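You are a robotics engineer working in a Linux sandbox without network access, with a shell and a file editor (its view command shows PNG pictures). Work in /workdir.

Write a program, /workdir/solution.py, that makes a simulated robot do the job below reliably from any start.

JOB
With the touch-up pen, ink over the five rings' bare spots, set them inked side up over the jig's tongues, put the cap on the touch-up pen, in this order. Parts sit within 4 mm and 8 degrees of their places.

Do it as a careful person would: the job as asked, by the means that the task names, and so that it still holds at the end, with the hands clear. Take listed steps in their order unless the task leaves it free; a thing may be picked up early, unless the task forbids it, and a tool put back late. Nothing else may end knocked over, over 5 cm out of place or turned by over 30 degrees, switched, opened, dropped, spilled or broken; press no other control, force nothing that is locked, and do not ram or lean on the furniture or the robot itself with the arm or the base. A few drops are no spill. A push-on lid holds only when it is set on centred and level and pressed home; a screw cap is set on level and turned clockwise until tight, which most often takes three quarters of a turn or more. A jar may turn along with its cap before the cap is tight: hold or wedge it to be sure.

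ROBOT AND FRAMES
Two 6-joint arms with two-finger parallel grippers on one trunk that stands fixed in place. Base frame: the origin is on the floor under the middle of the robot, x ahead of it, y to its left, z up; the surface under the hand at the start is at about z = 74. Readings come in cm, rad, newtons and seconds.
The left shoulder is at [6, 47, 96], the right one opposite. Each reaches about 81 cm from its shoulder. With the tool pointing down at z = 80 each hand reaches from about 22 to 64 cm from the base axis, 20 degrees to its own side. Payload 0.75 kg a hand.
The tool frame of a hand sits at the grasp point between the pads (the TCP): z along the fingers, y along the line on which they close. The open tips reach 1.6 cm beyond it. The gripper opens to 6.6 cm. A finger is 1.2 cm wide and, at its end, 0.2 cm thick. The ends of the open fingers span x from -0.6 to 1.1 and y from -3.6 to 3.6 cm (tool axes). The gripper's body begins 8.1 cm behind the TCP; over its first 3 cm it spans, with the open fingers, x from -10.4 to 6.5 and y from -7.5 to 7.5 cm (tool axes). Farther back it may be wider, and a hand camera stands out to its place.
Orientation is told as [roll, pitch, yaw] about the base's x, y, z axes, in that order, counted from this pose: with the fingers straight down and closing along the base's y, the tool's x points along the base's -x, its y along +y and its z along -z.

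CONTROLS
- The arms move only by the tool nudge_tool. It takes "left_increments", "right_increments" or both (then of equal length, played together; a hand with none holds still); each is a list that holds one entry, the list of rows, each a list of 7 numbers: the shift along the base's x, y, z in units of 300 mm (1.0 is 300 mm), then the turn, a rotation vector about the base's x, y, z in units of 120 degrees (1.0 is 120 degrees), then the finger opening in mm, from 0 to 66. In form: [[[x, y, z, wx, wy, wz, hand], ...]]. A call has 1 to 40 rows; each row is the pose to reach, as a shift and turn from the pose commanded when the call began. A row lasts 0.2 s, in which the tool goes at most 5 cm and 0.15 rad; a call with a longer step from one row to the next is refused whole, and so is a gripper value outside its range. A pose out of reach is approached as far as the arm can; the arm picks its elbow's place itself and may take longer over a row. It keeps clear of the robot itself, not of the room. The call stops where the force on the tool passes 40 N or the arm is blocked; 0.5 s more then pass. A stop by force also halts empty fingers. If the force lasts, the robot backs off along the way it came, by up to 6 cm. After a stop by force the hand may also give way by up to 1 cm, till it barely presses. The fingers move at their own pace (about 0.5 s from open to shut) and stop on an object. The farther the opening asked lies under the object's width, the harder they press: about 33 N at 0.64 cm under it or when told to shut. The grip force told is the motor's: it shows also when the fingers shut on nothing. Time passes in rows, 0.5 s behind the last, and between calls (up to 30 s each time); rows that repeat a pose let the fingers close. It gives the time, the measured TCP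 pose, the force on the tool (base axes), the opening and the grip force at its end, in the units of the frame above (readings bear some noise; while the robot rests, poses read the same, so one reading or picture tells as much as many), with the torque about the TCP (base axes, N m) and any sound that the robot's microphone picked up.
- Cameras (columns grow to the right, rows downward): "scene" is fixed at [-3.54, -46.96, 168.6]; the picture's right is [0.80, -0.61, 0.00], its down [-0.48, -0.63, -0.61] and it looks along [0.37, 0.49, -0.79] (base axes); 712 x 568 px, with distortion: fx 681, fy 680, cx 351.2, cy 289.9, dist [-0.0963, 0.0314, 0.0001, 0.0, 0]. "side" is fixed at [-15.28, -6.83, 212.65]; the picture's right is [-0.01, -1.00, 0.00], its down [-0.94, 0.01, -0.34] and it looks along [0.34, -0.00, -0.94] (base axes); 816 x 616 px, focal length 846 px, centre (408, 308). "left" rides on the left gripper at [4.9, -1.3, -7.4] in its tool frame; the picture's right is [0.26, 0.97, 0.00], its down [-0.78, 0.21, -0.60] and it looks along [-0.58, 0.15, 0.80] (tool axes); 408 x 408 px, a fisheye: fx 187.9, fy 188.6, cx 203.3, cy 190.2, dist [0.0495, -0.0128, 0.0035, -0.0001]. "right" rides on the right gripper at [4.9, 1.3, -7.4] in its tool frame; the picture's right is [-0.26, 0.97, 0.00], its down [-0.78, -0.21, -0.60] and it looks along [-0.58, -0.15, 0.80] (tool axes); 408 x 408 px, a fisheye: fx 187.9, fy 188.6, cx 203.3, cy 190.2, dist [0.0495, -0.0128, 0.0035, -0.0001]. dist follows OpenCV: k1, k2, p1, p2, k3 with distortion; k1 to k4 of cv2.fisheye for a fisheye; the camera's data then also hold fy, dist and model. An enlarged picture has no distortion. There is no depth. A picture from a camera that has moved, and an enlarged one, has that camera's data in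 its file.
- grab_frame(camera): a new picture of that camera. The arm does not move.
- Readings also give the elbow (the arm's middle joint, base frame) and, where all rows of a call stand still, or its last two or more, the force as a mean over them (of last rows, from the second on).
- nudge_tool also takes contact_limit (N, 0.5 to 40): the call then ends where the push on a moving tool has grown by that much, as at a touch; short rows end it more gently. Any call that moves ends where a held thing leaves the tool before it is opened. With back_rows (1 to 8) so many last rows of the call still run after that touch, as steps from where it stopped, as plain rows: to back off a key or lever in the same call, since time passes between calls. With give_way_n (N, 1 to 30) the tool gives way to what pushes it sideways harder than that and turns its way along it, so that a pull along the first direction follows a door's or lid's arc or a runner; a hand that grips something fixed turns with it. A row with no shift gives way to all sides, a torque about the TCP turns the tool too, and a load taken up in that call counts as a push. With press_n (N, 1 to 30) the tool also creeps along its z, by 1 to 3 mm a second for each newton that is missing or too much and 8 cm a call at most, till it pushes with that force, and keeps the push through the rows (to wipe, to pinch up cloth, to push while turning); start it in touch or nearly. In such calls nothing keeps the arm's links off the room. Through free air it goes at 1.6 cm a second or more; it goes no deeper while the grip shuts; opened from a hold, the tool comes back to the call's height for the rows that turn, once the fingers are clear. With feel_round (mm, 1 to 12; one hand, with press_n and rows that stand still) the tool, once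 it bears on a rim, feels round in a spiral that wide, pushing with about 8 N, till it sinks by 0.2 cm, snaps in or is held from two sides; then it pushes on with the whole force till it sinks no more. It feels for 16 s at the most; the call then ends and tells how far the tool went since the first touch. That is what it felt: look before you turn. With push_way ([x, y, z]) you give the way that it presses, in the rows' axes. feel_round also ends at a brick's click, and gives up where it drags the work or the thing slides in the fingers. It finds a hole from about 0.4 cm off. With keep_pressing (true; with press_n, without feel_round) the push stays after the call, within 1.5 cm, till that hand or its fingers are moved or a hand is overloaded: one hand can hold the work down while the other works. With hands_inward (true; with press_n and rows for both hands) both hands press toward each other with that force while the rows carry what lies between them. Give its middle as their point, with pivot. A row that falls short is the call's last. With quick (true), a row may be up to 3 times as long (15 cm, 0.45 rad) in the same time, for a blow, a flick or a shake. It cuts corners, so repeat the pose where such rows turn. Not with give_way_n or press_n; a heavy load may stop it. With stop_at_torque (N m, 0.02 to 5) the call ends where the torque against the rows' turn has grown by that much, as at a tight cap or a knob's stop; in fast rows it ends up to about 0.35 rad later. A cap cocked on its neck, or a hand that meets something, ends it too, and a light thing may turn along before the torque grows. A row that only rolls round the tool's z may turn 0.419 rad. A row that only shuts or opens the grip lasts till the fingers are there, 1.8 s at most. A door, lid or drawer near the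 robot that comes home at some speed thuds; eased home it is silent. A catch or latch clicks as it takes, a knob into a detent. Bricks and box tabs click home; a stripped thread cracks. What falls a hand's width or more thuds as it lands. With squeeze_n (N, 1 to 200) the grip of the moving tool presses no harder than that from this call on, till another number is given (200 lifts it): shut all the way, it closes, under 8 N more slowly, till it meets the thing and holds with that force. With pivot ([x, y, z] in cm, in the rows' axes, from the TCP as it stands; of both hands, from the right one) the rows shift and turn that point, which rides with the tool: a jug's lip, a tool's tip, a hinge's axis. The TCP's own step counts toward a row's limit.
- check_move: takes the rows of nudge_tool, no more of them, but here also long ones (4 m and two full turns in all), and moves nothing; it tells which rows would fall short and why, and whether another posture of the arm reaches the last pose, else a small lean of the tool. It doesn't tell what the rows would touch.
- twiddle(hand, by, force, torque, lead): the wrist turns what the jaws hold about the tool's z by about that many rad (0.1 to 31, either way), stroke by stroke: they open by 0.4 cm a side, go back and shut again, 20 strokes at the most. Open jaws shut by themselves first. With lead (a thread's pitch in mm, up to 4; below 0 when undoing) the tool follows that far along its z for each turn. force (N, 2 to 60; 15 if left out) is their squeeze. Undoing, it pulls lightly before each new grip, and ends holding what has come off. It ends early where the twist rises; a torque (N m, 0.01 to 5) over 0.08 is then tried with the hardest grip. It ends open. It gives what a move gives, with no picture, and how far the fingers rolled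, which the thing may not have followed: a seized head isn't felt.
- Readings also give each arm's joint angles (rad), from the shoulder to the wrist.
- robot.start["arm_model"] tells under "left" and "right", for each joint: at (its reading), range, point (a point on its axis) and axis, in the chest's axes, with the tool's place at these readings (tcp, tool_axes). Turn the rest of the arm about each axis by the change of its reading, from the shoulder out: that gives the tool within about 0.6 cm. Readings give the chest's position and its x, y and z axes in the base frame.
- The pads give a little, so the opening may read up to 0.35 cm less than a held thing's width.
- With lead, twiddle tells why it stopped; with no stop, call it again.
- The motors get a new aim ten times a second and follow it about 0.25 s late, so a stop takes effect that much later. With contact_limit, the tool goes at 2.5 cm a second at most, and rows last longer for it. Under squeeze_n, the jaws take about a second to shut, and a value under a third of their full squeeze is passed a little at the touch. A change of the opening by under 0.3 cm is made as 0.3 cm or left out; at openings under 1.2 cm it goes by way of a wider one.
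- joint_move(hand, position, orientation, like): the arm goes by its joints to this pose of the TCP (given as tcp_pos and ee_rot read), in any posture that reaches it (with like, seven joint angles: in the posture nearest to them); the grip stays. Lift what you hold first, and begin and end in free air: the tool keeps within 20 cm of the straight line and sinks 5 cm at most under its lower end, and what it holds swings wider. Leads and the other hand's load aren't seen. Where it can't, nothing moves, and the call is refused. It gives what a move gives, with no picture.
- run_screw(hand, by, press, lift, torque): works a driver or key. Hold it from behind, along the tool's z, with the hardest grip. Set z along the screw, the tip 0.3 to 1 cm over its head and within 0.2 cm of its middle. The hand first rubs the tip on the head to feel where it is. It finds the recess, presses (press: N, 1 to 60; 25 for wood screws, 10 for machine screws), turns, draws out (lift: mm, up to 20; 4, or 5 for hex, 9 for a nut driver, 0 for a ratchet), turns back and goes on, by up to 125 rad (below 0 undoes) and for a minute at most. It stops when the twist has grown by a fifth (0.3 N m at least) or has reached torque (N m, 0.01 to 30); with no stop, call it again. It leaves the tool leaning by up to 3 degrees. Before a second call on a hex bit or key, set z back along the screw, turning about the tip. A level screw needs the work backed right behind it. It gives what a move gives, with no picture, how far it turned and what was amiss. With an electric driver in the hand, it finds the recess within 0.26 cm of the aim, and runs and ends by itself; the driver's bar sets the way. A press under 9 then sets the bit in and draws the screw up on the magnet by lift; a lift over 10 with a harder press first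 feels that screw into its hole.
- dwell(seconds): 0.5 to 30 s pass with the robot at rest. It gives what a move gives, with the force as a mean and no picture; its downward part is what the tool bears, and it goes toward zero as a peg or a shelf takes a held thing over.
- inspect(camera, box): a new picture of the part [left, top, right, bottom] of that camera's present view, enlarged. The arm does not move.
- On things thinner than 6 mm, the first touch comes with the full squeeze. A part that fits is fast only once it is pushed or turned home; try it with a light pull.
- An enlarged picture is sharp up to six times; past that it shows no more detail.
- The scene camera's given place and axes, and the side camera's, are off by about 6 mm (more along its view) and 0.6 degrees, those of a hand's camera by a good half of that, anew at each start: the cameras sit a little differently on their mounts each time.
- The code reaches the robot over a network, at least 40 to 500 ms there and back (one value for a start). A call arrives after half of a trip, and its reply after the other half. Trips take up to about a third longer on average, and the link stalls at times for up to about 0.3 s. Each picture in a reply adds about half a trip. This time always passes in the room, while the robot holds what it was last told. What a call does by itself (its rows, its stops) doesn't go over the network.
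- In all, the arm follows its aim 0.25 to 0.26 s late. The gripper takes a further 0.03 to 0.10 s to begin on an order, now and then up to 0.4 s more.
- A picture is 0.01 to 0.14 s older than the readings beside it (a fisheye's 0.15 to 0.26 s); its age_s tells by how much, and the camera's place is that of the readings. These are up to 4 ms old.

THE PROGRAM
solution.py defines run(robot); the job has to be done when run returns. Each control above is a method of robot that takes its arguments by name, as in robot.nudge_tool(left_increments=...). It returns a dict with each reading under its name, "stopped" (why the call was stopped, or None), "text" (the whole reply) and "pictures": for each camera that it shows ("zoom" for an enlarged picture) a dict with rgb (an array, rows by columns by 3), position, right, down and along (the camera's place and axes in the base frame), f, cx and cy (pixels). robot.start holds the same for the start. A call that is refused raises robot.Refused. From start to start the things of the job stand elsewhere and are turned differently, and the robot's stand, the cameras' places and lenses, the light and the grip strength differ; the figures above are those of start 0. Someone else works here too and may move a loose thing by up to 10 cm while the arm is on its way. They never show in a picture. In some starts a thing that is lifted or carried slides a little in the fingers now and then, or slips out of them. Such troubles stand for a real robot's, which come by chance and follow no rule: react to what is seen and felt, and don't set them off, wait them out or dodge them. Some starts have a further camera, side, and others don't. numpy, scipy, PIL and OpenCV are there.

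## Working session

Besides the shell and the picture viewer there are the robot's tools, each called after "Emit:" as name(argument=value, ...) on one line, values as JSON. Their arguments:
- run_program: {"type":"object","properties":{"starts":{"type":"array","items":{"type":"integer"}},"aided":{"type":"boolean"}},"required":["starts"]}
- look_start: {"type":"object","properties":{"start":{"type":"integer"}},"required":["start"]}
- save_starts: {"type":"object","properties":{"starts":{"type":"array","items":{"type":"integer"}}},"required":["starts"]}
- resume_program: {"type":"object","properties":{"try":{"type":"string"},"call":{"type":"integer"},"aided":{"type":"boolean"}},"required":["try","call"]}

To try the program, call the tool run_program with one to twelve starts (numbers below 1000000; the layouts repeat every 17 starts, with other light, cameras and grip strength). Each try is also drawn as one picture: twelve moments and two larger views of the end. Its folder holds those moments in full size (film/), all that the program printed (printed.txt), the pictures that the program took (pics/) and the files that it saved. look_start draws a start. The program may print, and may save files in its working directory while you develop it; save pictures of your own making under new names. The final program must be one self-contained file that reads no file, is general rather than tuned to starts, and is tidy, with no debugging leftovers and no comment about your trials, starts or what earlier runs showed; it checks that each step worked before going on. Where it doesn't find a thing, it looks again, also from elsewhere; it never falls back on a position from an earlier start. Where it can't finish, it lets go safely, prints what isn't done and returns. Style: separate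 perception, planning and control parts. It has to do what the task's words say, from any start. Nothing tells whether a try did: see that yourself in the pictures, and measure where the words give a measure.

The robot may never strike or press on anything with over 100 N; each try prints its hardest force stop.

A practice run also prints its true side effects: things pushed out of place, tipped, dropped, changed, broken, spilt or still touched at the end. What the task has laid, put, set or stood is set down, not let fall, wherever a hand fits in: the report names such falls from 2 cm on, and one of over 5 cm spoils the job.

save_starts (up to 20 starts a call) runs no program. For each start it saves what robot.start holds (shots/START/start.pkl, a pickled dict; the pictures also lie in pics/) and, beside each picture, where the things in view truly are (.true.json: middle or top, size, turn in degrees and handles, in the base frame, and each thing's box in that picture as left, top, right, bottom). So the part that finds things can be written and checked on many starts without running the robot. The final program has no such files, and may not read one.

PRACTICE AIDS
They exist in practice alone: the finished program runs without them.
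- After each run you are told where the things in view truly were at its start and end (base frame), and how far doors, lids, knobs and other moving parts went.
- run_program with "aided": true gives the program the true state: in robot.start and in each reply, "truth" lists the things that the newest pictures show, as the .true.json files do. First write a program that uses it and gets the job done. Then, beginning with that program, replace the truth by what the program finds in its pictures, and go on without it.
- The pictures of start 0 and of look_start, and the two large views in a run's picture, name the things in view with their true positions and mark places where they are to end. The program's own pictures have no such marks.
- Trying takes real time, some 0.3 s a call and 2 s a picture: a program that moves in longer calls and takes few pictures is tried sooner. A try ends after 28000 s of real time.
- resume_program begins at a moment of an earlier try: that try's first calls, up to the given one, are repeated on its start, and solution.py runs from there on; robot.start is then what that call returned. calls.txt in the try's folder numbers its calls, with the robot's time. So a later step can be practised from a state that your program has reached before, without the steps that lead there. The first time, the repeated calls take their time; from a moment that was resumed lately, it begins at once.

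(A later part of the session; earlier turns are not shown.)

```bash
cd /workdir; ls; wc -l src/*.py tools/*.py; cat src/a_geometry.py
```

```text
pics
runs
shots
solution.py
src
start0
tools
   225 src/a_geometry.py
   600 src/b_perception.py
   345 src/c_planning.py
   272 src/d_control.py
   695 src/e_job.py
    21 tools/ba.py
    48 tools/bajig.py
    34 tools/baring.py
   105 tools/dev.py
    35 tools/ef.py
     8 tools/exp.py
    32 tools/exp_fric.py
    86 tools/fitjig.py
    47 tools/kin.py
     9 tools/lows.py
    15 tools/mont.py
     4 tools/show.py
    18 tools/sweep.py
   103 tools/x.py
  2702 total
"""Ink five rings, set them over the drying jig's tongues, cap the pen.

Lengths are in cm and angles in rad; poses are 4 x 4 matrices. The parts below are
geometry, perception, planning, control and the job itself.
"""
import copy
import itertools
from dataclasses import dataclass, field

import cv2
import numpy as np
from scipy.ndimage import gaussian_filter1d, map_coordinates
from scipy.optimize import least_squares, linear_sum_assignment
from scipy.spatial.transform import Rotation

# ======================================================================================
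# Geometry
# ======================================================================================

TABLE = 74.0
UP = np.array([0.0, 0.0, 1.0])
JOINTS = [0, 1, 3, 4, 5, 6]
LEVERS = np.array([60, 60, 45, 28, 28, 26])
HANDS = ("left", "right")
WORK_AREA = np.array([(17.0, -56.0), (76.0, 62.0)])


def unit(v):
    return v / (np.linalg.norm(v, axis=-1, keepdims=True) + 1e-12)


def wrap(angle):
    return (angle + np.pi) % (2 * np.pi) - np.pi


def rot_y(a):
    c, s = np.cos(a), np.sin(a)
    return np.array([[c, 0, s], [0, 1, 0], [-s, 0, c]])


def rot_z(a):
    c, s = np.cos(a), np.sin(a)
    return np.array([[c, -s, 0], [s, c, 0], [0, 0, 1]])


def turn(vector):
    return cv2.Rodrigues(np.array(vector, float))[0]


def turn_vector(matrix):
    return Rotation.from_matrix(matrix).as_rotvec()


def pose(position=(0, 0, 0), axes=np.eye(3)):
    out = np.eye(4)
    out[:3, :3], out[:3, 3] = axes, position
    return out


def flat_pose(x, y, yaw, z=TABLE):
    return pose((x, y, z), rot_z(yaw))


def levelled(p):
    return flat_pose(*p[:2, 3], yaw_of(p), p[2, 3])


def inverse(p):
    return pose(-p[:3, :3].T @ p[:3, 3], p[:3, :3].T)


def apply(p, points):
    return np.asarray(points, float) @ p[:3, :3].T + p[:3, 3]


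def shifted(p, shift):
    return pose(p[:3, 3] + shift, p[:3, :3])


def raised(p, height):
    return shifted(p, height * UP)


def nudged(p, step):
    """The pose shifted by step[:3] and turned about its own origin by step[3:]."""
    return pose(p[:3, 3] + step[:3], turn(step[3:]) @ p[:3, :3])


def difference(a, b):
    """The step for which nudged(b, step) is a."""
    return np.r_[a[:3, 3] - b[:3, 3], turn_vector(a[:3, :3] @ b[:3, :3].T)]


def yaw_of(p):
    return np.arctan2(p[1, 0], p[0, 0])


def distance(a, b):
    """Level distance between two poses."""
    return np.linalg.norm(a[:2, 3] - b[:2, 3])


def box_corners(low, high):
    return np.array(list(itertools.product(*zip(low, high))), float)


def in_work_area(point):
    return bool(np.all((point[:2] > WORK_AREA[0]) & (point[:2] < WORK_AREA[1])))


def tool_axes(yaw, tilt):
    """Fingers down, leaning by tilt toward the heading yaw, away from the camera."""
    return rot_z(yaw) @ rot_y(np.pi - tilt)


class Chain:
    """Kinematics of one arm, as its motors read it."""

    def __init__(self, model, chest):
        points = np.array(model["point"], float)[JOINTS] + chest
        mirror = np.sign(model["axis"][0][2])
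        self.signs = np.array([mirror, 1, 1, mirror, 1, mirror])
        at = self.angles(model["at"])
        upper = points[2] - points[1]
        self.limits = np.sort(np.array(model["range"])[JOINTS] * self.signs[:, None])
        self.shoulder = points[1]
        self.upper = np.linalg.norm(upper)
        self.fore = np.linalg.norm(points[4] - points[2])
        self.hand = np.linalg.norm(np.array(model["tcp"]) + chest - points[4])
        self.bend = np.arctan2((rot_z(-at[0]) @ upper)[0], upper[2]) - at[1]

    def angles(self, readings):
        return np.array(readings, float)[JOINTS] * self.signs

    def links(self, q):
        """Elbow, wrist and tool pose."""
        waist = rot_z(q[0])
        fore = waist @ rot_y(q[1] + q[2])
        axes = fore @ rot_z(q[3]) @ rot_y(q[4]) @ rot_z(q[5])
        elbow = self.shoulder + self.upper * (waist @ rot_y(q[1] + self.bend))[:, 2]
        wrist = elbow + self.fore * fore[:, 2]
        return elbow, wrist, pose(wrist + self.hand * axes[:, 2], axes)

    def forward(self, q):
        return self.links(q)[2]

    def solve(self, tool):
        """Joint angles with the elbow up and the wrist bent down, or None."""
        reach = tool[:3, 3] - self.hand * tool[:3, 2] - self.shoulder
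        span = np.linalg.norm(reach)
        cosine = (span**2 - self.upper**2 - self.fore**2) / (2 * self.upper * self.fore)
        if abs(cosine) >= 1:
            return None
        fold = np.arccos(cosine)
        waist = np.arctan2(reach[1], reach[0])
        lead = np.arctan2(self.fore * np.sin(fold), self.upper + self.fore * cosine)
        upper = np.arccos(reach[2] / span) - lead
        m = (rot_z(waist) @ rot_y(upper + fold)).T @ tool[:3, :3]
        return np.array([waist, upper - self.bend, fold + self.bend,
                         np.arctan2(m[1, 2], m[0, 2]), np.arccos(np.clip(m[2, 2], -1, 1)),
                         np.arctan2(m[2, 1], -m[2, 0])])


class Calibration:
    """Where the tool and its camera truly are at given joint readings.

    The unknowns are the joints' zero errors, the shoulder's place, the camera's mount and the
    place of the jig. They are fitted to sightings of the jig, which is screwed down.
    """

    SPREAD = np.r_[0.025, 0.01, 0.01, [0.06] * 3, [1.2] * 3, [0.4] * 3, [0.006] * 3, 20, 20, 1]
    NOISE = np.diag(np.r_[0.05, 0.05, 0.06, 0.003, 0.003, 0.002] ** 2)

    def __init__(self, chain, mount):
        self.chain, self.given_mount = chain, mount
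        self.reset(None)

    def reset(self, jig):
        """Start afresh; a given jig stays where it is and so ties this arm to the other."""
        self.sightings, self.tips = [], None
        self.first_jig = jig
        self.spread = self.SPREAD * np.r_[[1] * 15, [1 if jig is None else 1e-4] * 3]
        self.adopt(np.zeros(18))

    def adopt(self, values):
        self.values = values
        self.mount = nudged(self.given_mount, values[9:15])

    @property
    def jig(self):
        return nudged(self.first_jig, np.r_[self.values[15:17], 0, 0, 0, self.values[17]])

    def tool(self, q):
        return shifted(self.chain.forward(q + self.values[:6]), self.values[6:9])

    def camera(self, q):
        return self.tool(q) @ self.mount

    def solve(self, tool):
        q = self.chain.solve(shifted(tool, -self.values[6:9]))
        return None if q is None else q - self.values[:6]

    def learn_jig(self, q, seen, covariance):
        """Add a sighting of the jig, made with the present values."""
        if self.first_jig is None:
            self.first_jig = flat_pose(*seen[:2, 3], yaw_of(seen))
        weight = np.linalg.inv(np.linalg.cholesky(covariance + self.NOISE))
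        self.sightings.append((q, inverse(self.camera(q)) @ seen, weight))
        self.refit()

    def learn_tips(self, point, seen):
        """Add where a point of the tool frame was seen, in that frame, with the present values."""
        self.tips = point, apply(inverse(self.mount), seen)
        self.refit()

    def refit(self):
        def residuals(values):
            self.adopt(values)
            parts = [w @ difference(self.camera(q) @ local, self.jig) for q, local, w in self.sightings]
            if self.tips:
                parts.append((apply(self.mount, self.tips[1]) - self.tips[0]) / 0.01)
            return np.concatenate(parts + [values / self.spread])

        self.adopt(least_squares(residuals, self.values, x_scale=self.spread, loss="soft_l1",
                                 f_scale=2.0, max_nfev=20, ftol=1e-4).x)
```

```bash
cd /workdir; cat src/e_job.py
```

```text
from d_control import *  # DEV


# ======================================================================================
# The job
# ======================================================================================

class Lookout:
    """Finds the things with the hand cameras and keeps the room up to date."""

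    # Heading and tilt in degrees, then the camera's distance back, height and shift along the jig.
    JIG_VIEWS = ((15, 10, 14, 32, 2), (55, 20, 16, 26, 8), (-10, 20, 16, 24, 10), (10, 35, 14, 20, 6),
                 (35, 5, 8, 26, 10), (85, 12, 8, 25, 12), (-30, 10, 10, 28, 14), (45, 35, 12, 17, 0),
                 (20, 15, 10, 18, 12), (60, 25, 14, 20, -4))

    def __init__(self, room, arms):
        self.room, self.arms = room, arms
        self.views = []

    def use(self, arm):
        for other in self.arms:
            if other is not arm:
                other.park()
        return arm

    def jig_view(self, arm, middle, heading, tilt, back, height, shift):
        tool = arm.planner.overlook(middle + (0, arm.side * shift, 0), -arm.side * np.radians(heading),
                                    np.radians(tilt), back, height)
        if tool is None:
            return None
        arm.travel(tool)
        return arm.look()

    def first_sighting(self, arm):
        """Search for the jig with an arm that is not calibrated yet."""
        middles = [(x, y, TABLE) for x in (50, 40, 60) for y in (10, 22, -2, 34, -14)]
        if self.room.jig is None:
            guesses, looks = [], [(np.array(middle), self.JIG_VIEWS[0]) for middle in middles]
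        else:
            guesses, looks = [self.room.jig], [(self.room.jig[:3, 3], spec) for spec in self.JIG_VIEWS]
        for middle, spec in looks:
            view = self.jig_view(arm, middle, *spec)
            fit = Jig.detect(view, guesses) if view else Fit(None)
            if fit.score > 0.82:
                return view, fit
        raise Trouble("the jig was not found")

    def calibrate(self, arm):
        """Calibrate an arm on the jig and its own fingertips; gives the pictures taken for it."""
        model = self.use(arm).model
        model.reset(self.room.jig)
        view, fit = self.first_sighting(arm)
        model.learn_jig(view.q, fit.pose, fit.covariance)
        known, self.room.jig = self.room.jig, model.jig
        views = [view]
        for spec in self.JIG_VIEWS[1:]:
            view = self.jig_view(arm, model.jig[:3, 3], *spec)
            if view is None:
                continue
            views.append(view)
            if len(model.sightings) < 4:
                fit = Jig.detect(view, [model.jig])
            else:
                fit = Jig.fit(view, model.jig, np.r_[[0.5] * 3, [0.02] * 3], (8, 4, 2.5, 2))
            if fit.score > 0.75 and fit.count > 60:
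                model.learn_jig(view.q, fit.pose, fit.covariance)
            if len(model.sightings) >= 5 and not model.tips:
                self.sight_fingers(arm)
        if len(model.sightings) < 6:
            self.room.jig = known
            raise Trouble(f"the {arm.hand} camera saw too little of the jig")
        self.room.jig = model.jig
        return [view.seen_from(model.tool(view.q), model.mount) for view in views]

    @staticmethod
    def sight_fingers(arm):
        view = arm.look(apply(arm.tool, box_corners((-1, -3.8, 0), (1, 3.8, Fingers.REACH))))
        fit = Fingers.locate(view)
        if fit.score > 0.75:
            arm.model.learn_tips(Fingers.TIPS, apply(inverse(view.tool) @ fit.pose, Fingers.TIPS))

    def sweep(self, near):
        """Pictures of the table from above, beginning near a pose."""
        points = [apply(self.room.jig, (x, y, 0)) for x in (-14, 2) for y in range(-48, 49, 16) if x < 0 or abs(y) > 20]
        for point in sorted(points + [near[:3, 3]], key=lambda p: np.linalg.norm(p - near[:3, 3])):
            costs = [(*arm.planner.viewpoint(point, 28, 10 * arm.width, arm.load, 0.2), arm) for arm in self.arms]
            cost, tool, arm = min(costs, key=lambda entry: entry[0] + entry[2].parked)
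            if tool is not None:
                self.use(arm).travel(tool)
                yield arm.look()

    def close_view(self, arm, place, corners, away, slant):
        self.use(arm).travel(arm.planner.viewpoint(apply(place, corners).mean(0), away, 10 * arm.width, arm.load, slant)[1])
        return arm.look(apply(place, corners))

    def nearest_arm(self, place):
        return min(self.arms, key=lambda arm: np.linalg.norm(arm.chain.shoulder - place[:3, 3]) + 8 * arm.parked)

    def find_holder(self, views):
        """Take the holder from the first picture that shows it, checked by a close look."""
        for view in views:
            fit = Holder.detect(view)
            if fit.score > 0.75 and self.room.open_table(fit.pose):
                view = self.close_view(self.arms[1], fit.pose, Holder.CORNERS, 26, 0.45)
                fit = Holder.detect(view)
                if fit.score > 0.75:
                    self.room.holder = flat_pose(*fit.pose[:2, 3], yaw_of(fit.pose))
                    return
        raise Trouble("the pen holder was not found")

    def rings_in(self, view):
        return [fit.pose for fit in Ring.detect(view) if self.room.open_table(fit.pose)]

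    def examine(self, place):
        """A close look at a ring: a Part with its bare spot, or None if no ring lies there."""
        part = None
        for slant in (0.2, 0.5):
            view = self.close_view(self.nearest_arm(place), place, 1.6 * Ring.CORNERS, 18, slant)
            for seen in self.rings_in(view):
                if distance(seen, place) < 2.5:
                    spot = Ring.spot(view, seen)
                    part = Part(seen, spot)
                    if spot is not None:
                        return part
        return part

    def find_rings(self, views):
        """Add the rings that the pictures show until there is one for each tongue."""
        rings = self.room.rings
        for group in views:
            places = [place for view in group for place in self.rings_in(view)]
            tried = []
            for place in sorted(places, key=lambda p: p[1, 3]):
                if len(rings) < len(Jig.TONGUES) and all(distance(place, p) > 2.5 for p in tried + [r.pose for r in rings]):
                    tried.append(place)
                    rings += filter(None, [self.examine(place)])
            if len(rings) == len(Jig.TONGUES):
                break
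        gaps = [np.zeros(5) if r.spot is None else np.linalg.norm(Ring.SPOTS - r.spot[:2], axis=1) for r in rings]
        for k, tongue in zip(*linear_sum_assignment(np.reshape(gaps, (-1, 5)))):
            rings[k].tongue = tongue
        if len(rings) < len(Jig.TONGUES):
            raise Trouble("not all rings were found")

    def survey(self):
        """Calibrate each arm that is not yet, then find the holder and the rings."""
        room = self.room
        for arm in self.arms:
            if not arm.calibrated:
                self.views += self.calibrate(arm)
                arm.calibrated = True
        views, self.views = self.views, []
        right_end = room.jig @ pose((-10, -30, 0))
        if room.holder is None:
            self.find_holder(itertools.chain(views[::-1], self.sweep(right_end)))
        self.find_rings(itertools.chain([views], ([view] for view in self.sweep(right_end))))

    def find_holder_again(self, arm):
        last, self.room.holder = self.room.holder, None
        try:
            arm.rise()
            self.find_holder(self.sweep(last))
        except Trouble:
            self.room.holder = last
            raise

    def sits(self, view, tongue):
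        """The pose of the ring that rests level round a tongue, or None."""
        seat = self.room.seat(tongue)
        fit = Ring.track(view, seat, 0.3, 0.05)
        miss = difference(fit.pose, seat)
        note('  sits %.2f %d'%(fit.score,fit.count),np.round(miss*[10,10,10,57,57,57],1))  # DEV
        if fit.score > 0.55 and fit.count > 20 and np.linalg.norm(miss[:3]) < 0.55 and np.linalg.norm(miss[3:5]) < 0.09:
            return seat
        return None

    def check_seat(self, ring):
        """Look whether a ring is on its tongue."""
        seat = self.room.seat(ring.tongue)
        ring.seated = self.sits(self.close_view(self.nearest_arm(seat), seat, 2 * Ring.CORNERS, 18, 0.15), ring.tongue) is not None
        ring.lost = not ring.seated
        if ring.seated:
            ring.pose = seat

    def find_ring_again(self, ring):
        """Search from a ring's last place outward for a ring that is not accounted for."""
        if distance(ring.pose, self.room.seat(ring.tongue)) < 4:
            self.check_seat(ring)
        others = [other.pose for other in self.room.rings if other is not ring]
        for view in self.sweep(ring.pose) if ring.lost else ():
            for place in sorted(self.rings_in(view), key=lambda p: distance(p, ring.pose)):
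                part = all(distance(place, other) > 2 for other in others) and self.examine(place)
                if part and (part.spot is not None or ring.spot is not None):
                    ring.pose, ring.lost, ring.staged, ring.failed_grips = part.pose, False, False, []
                    if part.spot is not None:
                        ring.spot, ring.clean_looks = part.spot, 0
                    return
        if ring.lost:
            raise Trouble("a ring was not found again")


class PenWork:
    """Taking the pen, inking, capping and putting it back, all with one arm."""

    SLIDE = 8.4
    CAP_HOME = Holder.SOCKET - CappedPen.END

    def __init__(self, room, lookout, arm):
        self.room, self.lookout, self.arm = room, lookout, arm
        self.kind, self.grip, self.heading = Pen, None, None
        self.capped = self.lost = False
        self.presses = 0

    def hold(self, grip):
        self.grip, self.arm.load = grip, None if grip is None else pen_points(grip)

    def check_hold(self):
        """Forget a pen that has left the fingers."""
        if self.grip is not None:
            self.arm.grip(0)
            if self.arm.width < 0.6:
                self.room.pen_place, self.lost = self.arm.tool @ self.grip, True
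                self.hold(None)

    def look(self, points=(), kinds=()):
        """An enlarged picture of some points and the pen's front; brings the grip up to date.

        The picture that it gives leaves the pen out. Given kinds, it tells which of them is held.
        """
        arm, kinds = self.arm, kinds or [self.kind]
        front = apply(arm.tool @ self.grip @ pose(self.kind.END), box_corners((-0.7, -0.7, -0.3), (0.7, 0.7, 5.0)))
        view = seen = arm.look(np.r_[front, np.reshape(points, (-1, 3))], 3)
        fit = max((kind.track(view, self.grip) for kind in kinds), key=lambda fit: fit.score)
        if fit.score < 0.62:
            wide = arm.look(apply(arm.tool @ self.grip, box_corners((-3, -1, -4), (3, 1, 7))))
            for found in [kind.detect_held(wide, Pen.lean(self.grip)) for kind in kinds]:
                if found.score > fit.score:
                    fit, seen = found, wide
        note('  pen %.2f lean %.1f'%(fit.score,np.degrees(Pen.lean(fit.pose))),np.round(apply(inverse(fit.pose),(0,0,0)),2),'w',arm.width)  # DEV
        if fit.score < 0.5:
            raise Trouble("the pen is not seen in the fingers")
        self.hold(fit.pose)
        if len(kinds) > 1:
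            self.kind = CappedPen if Pen.wears_cap(seen, fit.pose) else Pen
        return view.without(apply(view.tool @ self.grip, self.kind.CORNERS))

    def sight_holder(self):
        """Correct the holder's place by a picture, which it gives; Trouble if it has been moved."""
        room, arm = self.room, self.arm
        view = arm.look(apply(room.holder, 1.1 * Holder.CORNERS))
        if self.grip is not None:
            view = view.without(apply(arm.tool @ self.grip, Pen.HULL))
        fit = max((Holder.fit(view, levelled(room.holder), slack) for slack in (0.3, 0.7, 1.4)), key=lambda fit: fit.score)
        note('  holder %.2f %d'%(fit.score,fit.count),np.round(10*difference(fit.pose,room.holder),1))  # DEV
        if fit.score < 0.6 or fit.count < 35:
            self.lookout.find_holder_again(arm)
            raise Trouble("the pen holder had moved")
        room.holder = fit.pose
        return view

    def upright(self, point, grip=None):
        """The tool pose that stands the nib's end on a point of the holder's frame."""
        holder = self.room.holder
        return pen_pose(apply(holder, point), self.grip if grip is None else grip, yaw_of(holder) + self.heading)

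    def plan_heading(self, grip, feet, liked=None):
        _, self.heading = self.arm.planner.pen_heading(grip, feet, liked)
        if self.heading is None:
            raise Trouble("the pen holder is out of reach")

    def take(self, leans, feet):
        """Draw the pen out of its hole, with the fingers at one of these slants to it."""
        arm, room, foot = self.lookout.use(self.arm), self.room, Holder.HOLE - self.kind.END
        grips = [Pen.in_fingers(np.radians(lean), self.SLIDE) for lean in leans]
        grip = min(grips, key=lambda g: arm.planner.pen_heading(g, feet)[0] + 8 * abs(Pen.lean(g) - Pen.lean(grips[0])))
        self.plan_heading(grip, feet)
        arm.opening = 44.0
        arm.travel(self.upright(foot, grip) @ pose((0, 0, -8)))
        self.sight_holder()
        arm.line(self.upright(foot, grip) @ pose((0, 0, -0.5)))
        self.sight_holder()
        arm.settle(self.upright(foot, grip), 0.1, height=0.25, twist=0.05)
        arm.grip(0, 5, squeeze_n=200)
        if not 0.7 < arm.width < 1.6:
            self.let_go()
            self.lost, room.pen_place = True, room.holder
            raise Trouble("the fingers did not get the pen")
        room.pen_stands = False
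        self.hold(grip)
        arm.line(raised(arm.tool, 8.0), 0.9)
        self.look()

    def take_to_ink(self):
        self.take((30,), [Holder.HOLE])

    def take_to_cap(self):
        self.take((12, 20, 30), [Holder.HOLE, self.CAP_HOME])

    def let_go(self):
        self.arm.grip(44)
        self.hold(None)
        self.arm.line(self.arm.tool @ pose((0, 0, -8)))

    @property
    def end(self):
        return apply(self.grip, self.kind.END)

    def aim_at(self, mouth):
        """Bring the pen's lower end just over a point of the holder's frame."""
        arm = self.lookout.use(self.arm)
        mouth = mouth - self.kind.END
        arm.travel(self.upright(mouth + 2.0 * UP))
        for height in (0.8, 0.4):
            self.look()
            self.sight_holder()
            arm.line(self.upright(mouth + height * UP))
        arm.settle(self.upright(mouth + 0.3 * UP), 0.08, self.end, 0.2, 0.03)

    def stands(self):
        """Look whether the pen stands in its hole."""
        return Holder.holds(self.sight_holder(), self.room.holder, Holder.HOLE - self.kind.END, (11, 13.5))

    def put_back(self):
< truncated lines 324-359 >
...     arm, room = self.arm, self.room
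        arm.opening = 44.0
        self.lookout.close_view(arm, room.holder, Holder.CORNERS, 30, 0.5)
        room.pen_stands = self.stands()
        if not room.pen_stands:
            raise Trouble("the pen was not found again")
        self.lost = False

    @property
    def nib(self):
        return apply(self.grip, Pen.NIB)

    def nib_to(self, point):
        """The present tool pose, shifted so that the nib's end is at a point."""
        return shifted(self.arm.tool, point + Pen.BALL * UP - apply(self.arm.tool, self.nib))

    def sight_ring(self, ring, slack=0.4):
        """Correct a ring's place by a picture, which it gives; Trouble if the ring is not there."""
        view = self.look(apply(ring.pose, 1.1 * Ring.CORNERS))
        fit = Ring.track(view, levelled(ring.pose), slack)
        if fit.score < 0.8:
            fit = Ring.track(view, levelled(ring.pose), slack, 0.1)
        if fit.score < 0.7 or fit.count < 30:
            ring.lost = True
            raise Trouble("a ring is not where it was")
        ring.pose = fit.pose
        return view

    def nib_over(self, ring):
        """The nib's height over a ring's top."""
        return apply(inverse(ring.pose) @ self.arm.tool, self.nib)[2] - Ring.THICK - Pen.BALL

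    def bare_rest(self, ring):
        """Lift the nib off a ring and give the points of its spot that are still bare."""
        arm = self.arm
        if self.nib_over(ring) < 0.5:
            arm.line(raised(arm.tool, 0.8))
        for ahead in (0.5, 1.0, 1.6):
            outward = unit(-arm.tool[:3, 0] * (1, 1, 0))
            arm.line(self.nib_to(apply(ring.pose, ring.spot) + 1.5 * UP + ahead * outward))
            view = self.sight_ring(ring)
            if view.shows(apply(ring.pose, ring.spot + box_corners((-0.25, -0.25, 0), (0.25, 0.25, 0)))).all():
                points, area = Ring.bare_metal(view, ring.pose, 0.33)
                points = points[np.linalg.norm(points - ring.spot, axis=1) < 0.36]
                self.trace(view, ring, len(points) * area)  # DEV
                return points if len(points) * area > 0.002 else points[:0]
        raise Trouble("the pen hides the bare spot")

    def draw(self, ring, patch):
        """One light stroke over a bare patch, given in the ring's frame."""
        arm = self.arm
        start, end = stroke_over(patch, ring.pose[:3, :3].T @ arm.tool[:3, 2])
        arm.line(self.nib_to(apply(ring.pose, start) + 0.7 * UP))
        self.sight_ring(ring)
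        arm.settle(self.nib_to(apply(ring.pose, start) + 0.4 * UP), 0.1, self.nib, 0.2, np.inf, 6)
        for firm in (1.5, 1.5, 2.5):
            arm.lower(self.nib, apply(ring.pose, start) + (Pen.BALL - 0.3) * UP, firm, 0.08)
            self.sight_ring(ring)
            note('   touch',np.round(10*(apply(arm.tool,self.nib)-Pen.BALL*UP-apply(ring.pose,start)),1),'F',arm.force[2])  # DEV
            if self.nib_over(ring) < 0.16:
                break
        heavy = arm.force[2] + 3.5
        for _ in range(5):
            miss = (apply(ring.pose, end) - apply(arm.tool, self.nib)) * (1, 1, 0)
            if np.linalg.norm(miss) < 0.06 or arm.force[2] > heavy:
                break
            arm.inch(self.nib, unit(miss) * min(np.linalg.norm(miss), 0.13))

    def ink(self, ring):
        """Stroke over a ring's spot until a picture shows no bare metal there."""
        arm = self.lookout.use(self.arm)
        _, tool = arm.planner.nib_on(ring.pose, self.grip)
        if tool is None:
            ring.staged = False
            raise Trouble("the pen does not reach a ring")
        arm.travel(raised(tool, 2.5))
        self.sight_ring(ring, 0.6)
        for _ in range(10):
            patch = self.bare_rest(ring)
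            if not len(patch):
                ring.clean_looks += 1
                arm.line(raised(arm.tool, 2.0))
                return
            ring.clean_looks = 0
            self.draw(ring, patch)
        raise Trouble("a spot stays bare")


class RingWork:
    """Picking rings up and setting them down, with either arm."""

    SQUEEZE = 25

    def __init__(self, room, lookout):
        self.room, self.lookout = room, lookout
        self.arm = self.ring = self.grip = self.place = self.taken_at = None
        self.tries = 0

    def hold(self, grip):
        self.grip, self.arm.load = grip, None if grip is None else ring_points(grip)

    def check_hold(self):
        """Forget a ring that has left the fingers."""
        if self.grip is not None:
            self.arm.grip(0)
            if self.arm.width < 2.0:
                self.forget(TABLE)
                self.ring.lost = True

    def forget(self, height):
        below = self.arm.tool @ self.grip
        self.ring.pose = flat_pose(*below[:2, 3], yaw_of(below), height)
        self.hold(None)

    def sight_lying(self, slack):
        ring = self.ring
        fit = Ring.track(self.arm.look(apply(ring.pose, 1.3 * Ring.CORNERS)), levelled(ring.pose), slack)
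        note('  lying %.2f %d'%(fit.score,fit.count),np.round(10*difference(fit.pose,ring.pose),1))  # DEV
        if fit.score < 0.75 or fit.count < 25:
            ring.lost = True
            raise Trouble("a ring is not where it was")
        ring.pose = fit.pose

    def sight_held(self, points=()):
        """Bring the grip up to date; gives the picture, with the ring left out."""
        arm = self.arm
        view = arm.look(np.r_[apply(arm.tool @ self.grip, 1.1 * Ring.CORNERS), np.reshape(points, (-1, 3))])
        fit = Ring.track(view, view.tool @ self.grip, 0.25, 0.04)
        note('  held %.2f %d'%(fit.score,fit.count),np.round(difference(fit.pose,view.tool @ self.grip)*[10,10,10,57,57,57],1),arm.width)  # DEV
        if fit.score < 0.6 or fit.count < 20:
            raise Trouble("the ring is not seen in the fingers")
        self.hold(inverse(view.tool) @ fit.pose)
        return view.without(apply(fit.pose, 1.08 * Ring.CORNERS))

    def pick(self, arm, ring, number, place):
        """Take a ring by two opposite sides, in order to bring it to a place or else to its tongue."""
        self.arm, self.ring, self.place, self.tries = self.lookout.use(arm), ring, place, 0
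        _, grip, arm.opening = Planner.GRIPS[number]
        ring.failed_grips.append(number)
        arm.travel(raised(levelled(ring.pose) @ inverse(grip), 3.0))
        self.sight_lying(0.5)
        arm.line(raised(ring.pose @ inverse(grip), 1.1))
        self.sight_lying(0.3)
        tool = ring.pose @ inverse(grip)
        tips = apply(tool, Fingers.TIPS)
        arm.settle(raised(tool, 0.7), 0.12, Fingers.TIPS, 0.3, 0.04)
        arm.lower(Fingers.TIPS, tips - 0.4 * UP, 2.0)
        note('  pick',number,np.round(10*(apply(arm.tool,Fingers.TIPS)-tips),1),arm.force)  # DEV
        if apply(arm.tool, Fingers.TIPS)[2] > tips[2] + 0.35:
            raise Trouble("the fingers did not get down beside a ring")
        opening = arm.opening
        arm.grip(0, 5, squeeze_n=self.SQUEEZE)
        if abs(arm.width - np.ptp(apply(grip, Ring.CORNERS)[:, 1])) > 0.55:
            arm.grip(opening)
            raise Trouble("the fingers did not get a ring")
        self.hold(grip)
        self.taken_at = arm.tool
        arm.line(raised(arm.tool, 2.0), 0.9)
        self.sight_held()

    def deliver(self):
        self.tries += 1
        if self.tries > 3:
            self.give_back()
        elif self.place is None:
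            self.seat()
        else:
            self.set_down()

    def give_back(self):
        """Lay the held ring down where it was taken, by touch alone."""
        self.arm.travel(raised(self.taken_at, 4.0))
        self.arm.lower(Fingers.TIPS, apply(self.taken_at, Fingers.TIPS), 2.0, 0.2)
        self.ring.lost = True
        self.let_go(TABLE)

    def set_down(self):
        """Lay the held ring on the table."""
        arm, ring, place = self.arm, self.ring, self.place
        arm.travel(raised(place @ inverse(self.grip), 2.5))
        self.sight_held()
        arm.line(raised(place @ inverse(self.grip), 0.6))
        arm.lower(self.grip[:3, 3], place[:3, 3] - 0.5 * UP, 2.0, 0.15)
        self.let_go(TABLE)
        self.sight_lying(0.5)
        ring.staged, ring.failed_grips = True, []

    def let_go(self, height):
        arm = self.arm
        self.forget(height)
        arm.grip(10 * arm.width + 12)
        arm.line(raised(arm.tool, 3.5), 0.9)

    def sight_seat(self):
        """The ring's seat and how the ring is held, from one picture."""
        room, tongue = self.room, self.ring.tongue
        view = self.sight_held(apply(room.jig, Jig.TONGUES[tongue] + box_corners((-4, -9, 0), (4, 9, 3))))
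        fit = Jig.fit(view, room.jig, np.r_[[0.25] * 3, [0.004] * 3], (8, 4, 2.5, 2))
        seat = fit.pose @ inverse(room.jig) @ room.seat(tongue)
        note('  seat %.2f %d'%(fit.score,fit.count),np.round(10*difference(seat,room.seat(tongue)),1))  # DEV
        return seat if fit.score > 0.55 else room.seat(tongue)

    def seat(self):
        """Lower the held ring over its tongue till it rests on the posts."""
        arm, ring = self.arm, self.ring
        seat = self.room.seat(ring.tongue)
        _, tool = arm.planner.ring_at(seat, self.grip, 10 * arm.width, ("jig",), SEAT_LEANS)
        arm.travel(tool if tool is None else raised(tool, 3.0))
        leaning = inverse(seat) @ tool @ self.grip
        over = Jig.TOP[2] - Jig.REST
        seat = self.sight_seat()
        arm.line(raised(seat @ leaning @ inverse(self.grip), over + 0.6))
        seat = self.sight_seat()
        arm.settle(raised(seat @ leaning @ inverse(self.grip), over + 0.3), 0.08, self.grip[:3, 3], 0.2, 0.02)
        arm.lower(self.grip[:3, 3], seat[:3, 3] - 0.6 * UP, 3.0, 0.15)
        note('  down',np.round(difference(arm.tool@self.grip,seat)*[10,10,10,57,57,57],1),arm.force)  # DEV
        if (arm.tool @ self.grip)[2, 3] > seat[2, 3] + 0.4 + 2 * np.linalg.norm(leaning[:2, 2]):
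            raise Trouble("a ring did not go down over its tongue")
        ring.lost = True
        self.let_go(seat[2, 3])
        if self.lookout.sits(arm.look(apply(seat, 1.5 * Ring.CORNERS)), ring.tongue) is None:
            raise Trouble("a ring does not rest on its seat")
        ring.seated, ring.lost = True, False


class Job:
    """Does whichever step the state of things asks for, and tries again after trouble."""

    MOST_STEPS, MOST_TROUBLES, MOST_IN_A_ROW = 160, 30, 8

    def __init__(self, robot):
        self.room = Room()
        self.arms = [Arm(robot, hand, self.room) for hand in HANDS]
        self.lookout = Lookout(self.room, self.arms)
        self.pen = PenWork(self.room, self.lookout, self.arms[1])
        self.hands = RingWork(self.room, self.lookout)

    def fetch(self, ring, pen_planner=None):
        """Pick a ring up for its next stage: its tongue, or a better place on the table."""
        plan = plan_carry(self.room, [arm.planner for arm in self.arms], ring, pen_planner)
        if plan is None:
            ring.lost = True
            raise Trouble("a ring is out of reach")
        planner, number, place = plan
        note('  plan',ring.tongue,planner is self.arms[0].planner and 'left' or 'right',number,None if place is None else place[:2,3])  # DEV
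        self.hands.pick(next(arm for arm in self.arms if arm.planner is planner), ring, number, place)

    def stage(self, ring):
        """See to it that a ring lies where the pen reaches it."""
        pen = self.pen
        if pen.arm.planner.nib_on(ring.pose, PEN_GRIP if pen.grip is None else pen.grip)[0] <= DETOUR:
            ring.staged = True
        elif pen.grip is not None:
            pen.put_back()
        else:
            self.fetch(ring, pen.arm.planner)

    def next_step(self):
        """The next step and what it works on; empty when the job is done."""
        room, pen = self.room, self.pen
        if len(room.rings) < len(Jig.TONGUES):
            return self.lookout.survey,
        if self.hands.grip is not None:
            return self.hands.deliver,
        if pen.lost:
            return pen.find_again,
        for ring in room.rings:
            if ring.lost or ring.spot is None:
                ring.lost = True
                return self.lookout.find_ring_again, ring
        bare = sorted((ring for ring in room.rings if not ring.inked), key=lambda ring: ring.clean_looks)
        for ring in bare:
            if not ring.staged:
                return self.stage, ring
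        if bare:
            return (pen.take_to_ink,) if pen.grip is None else (pen.ink, bare[0])
        for ring in room.rings:
            if not ring.seated:
                return (self.fetch, ring) if pen.grip is None else (pen.put_back,)
        if not pen.capped:
            return (pen.take_to_cap,) if pen.grip is None else (pen.cap,)
        return () if pen.grip is None else (pen.put_back,)

    def recover(self):
        """Find out what the hands still hold and bring them into free air."""
        self.hands.check_hold()
        self.pen.check_hold()
        for arm in self.arms:
            if not arm.parked:
                arm.rise()

    def work(self):
        troubles = in_a_row = 0
        for _ in range(self.MOST_STEPS):
            try:
                if in_a_row:
                    self.recover()
                step = self.next_step()
                if not step or troubles > self.MOST_TROUBLES or in_a_row > self.MOST_IN_A_ROW:
                    return
                self.log(step)  # DEV
                step[0](*step[1:])
                in_a_row = 0
            except Trouble as trouble:
                print(f"Trying again: {trouble}.")
                note('TROUBLE',trouble)  # DEV
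                troubles, in_a_row = troubles + 1, in_a_row + 1

    def finish(self):
        """Empty the hands, park the arms and tell what is left undone."""
        pen, rings = self.pen, self.room.rings
        for _ in range(3):
            try:
                self.recover()
                if self.hands.grip is not None:
                    self.hands.give_back()
                if pen.grip is not None:
                    pen.put_back()
                for arm in self.arms:
                    arm.park()
                break
            except Trouble as trouble:
                print(f"While clearing up: {trouble}.")
        count = len(Jig.TONGUES)
        checks = {f"{count - sum(ring.inked for ring in rings)} rings not inked": sum(ring.inked for ring in rings) == count,
                  f"{count - sum(ring.seated for ring in rings)} rings not on the jig": sum(ring.seated for ring in rings) == count,
                  "the pen not capped": pen.capped, "the pen not in its holder": self.room.pen_stands and not pen.lost}
        undone = [text for text, done in checks.items() if not done]
        print("Not done: " + ", ".join(undone) + "." if undone else "Done.")


def run(robot):
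    job = Job(robot)
    try:
        job.work()
    finally:
        job.finish()
```

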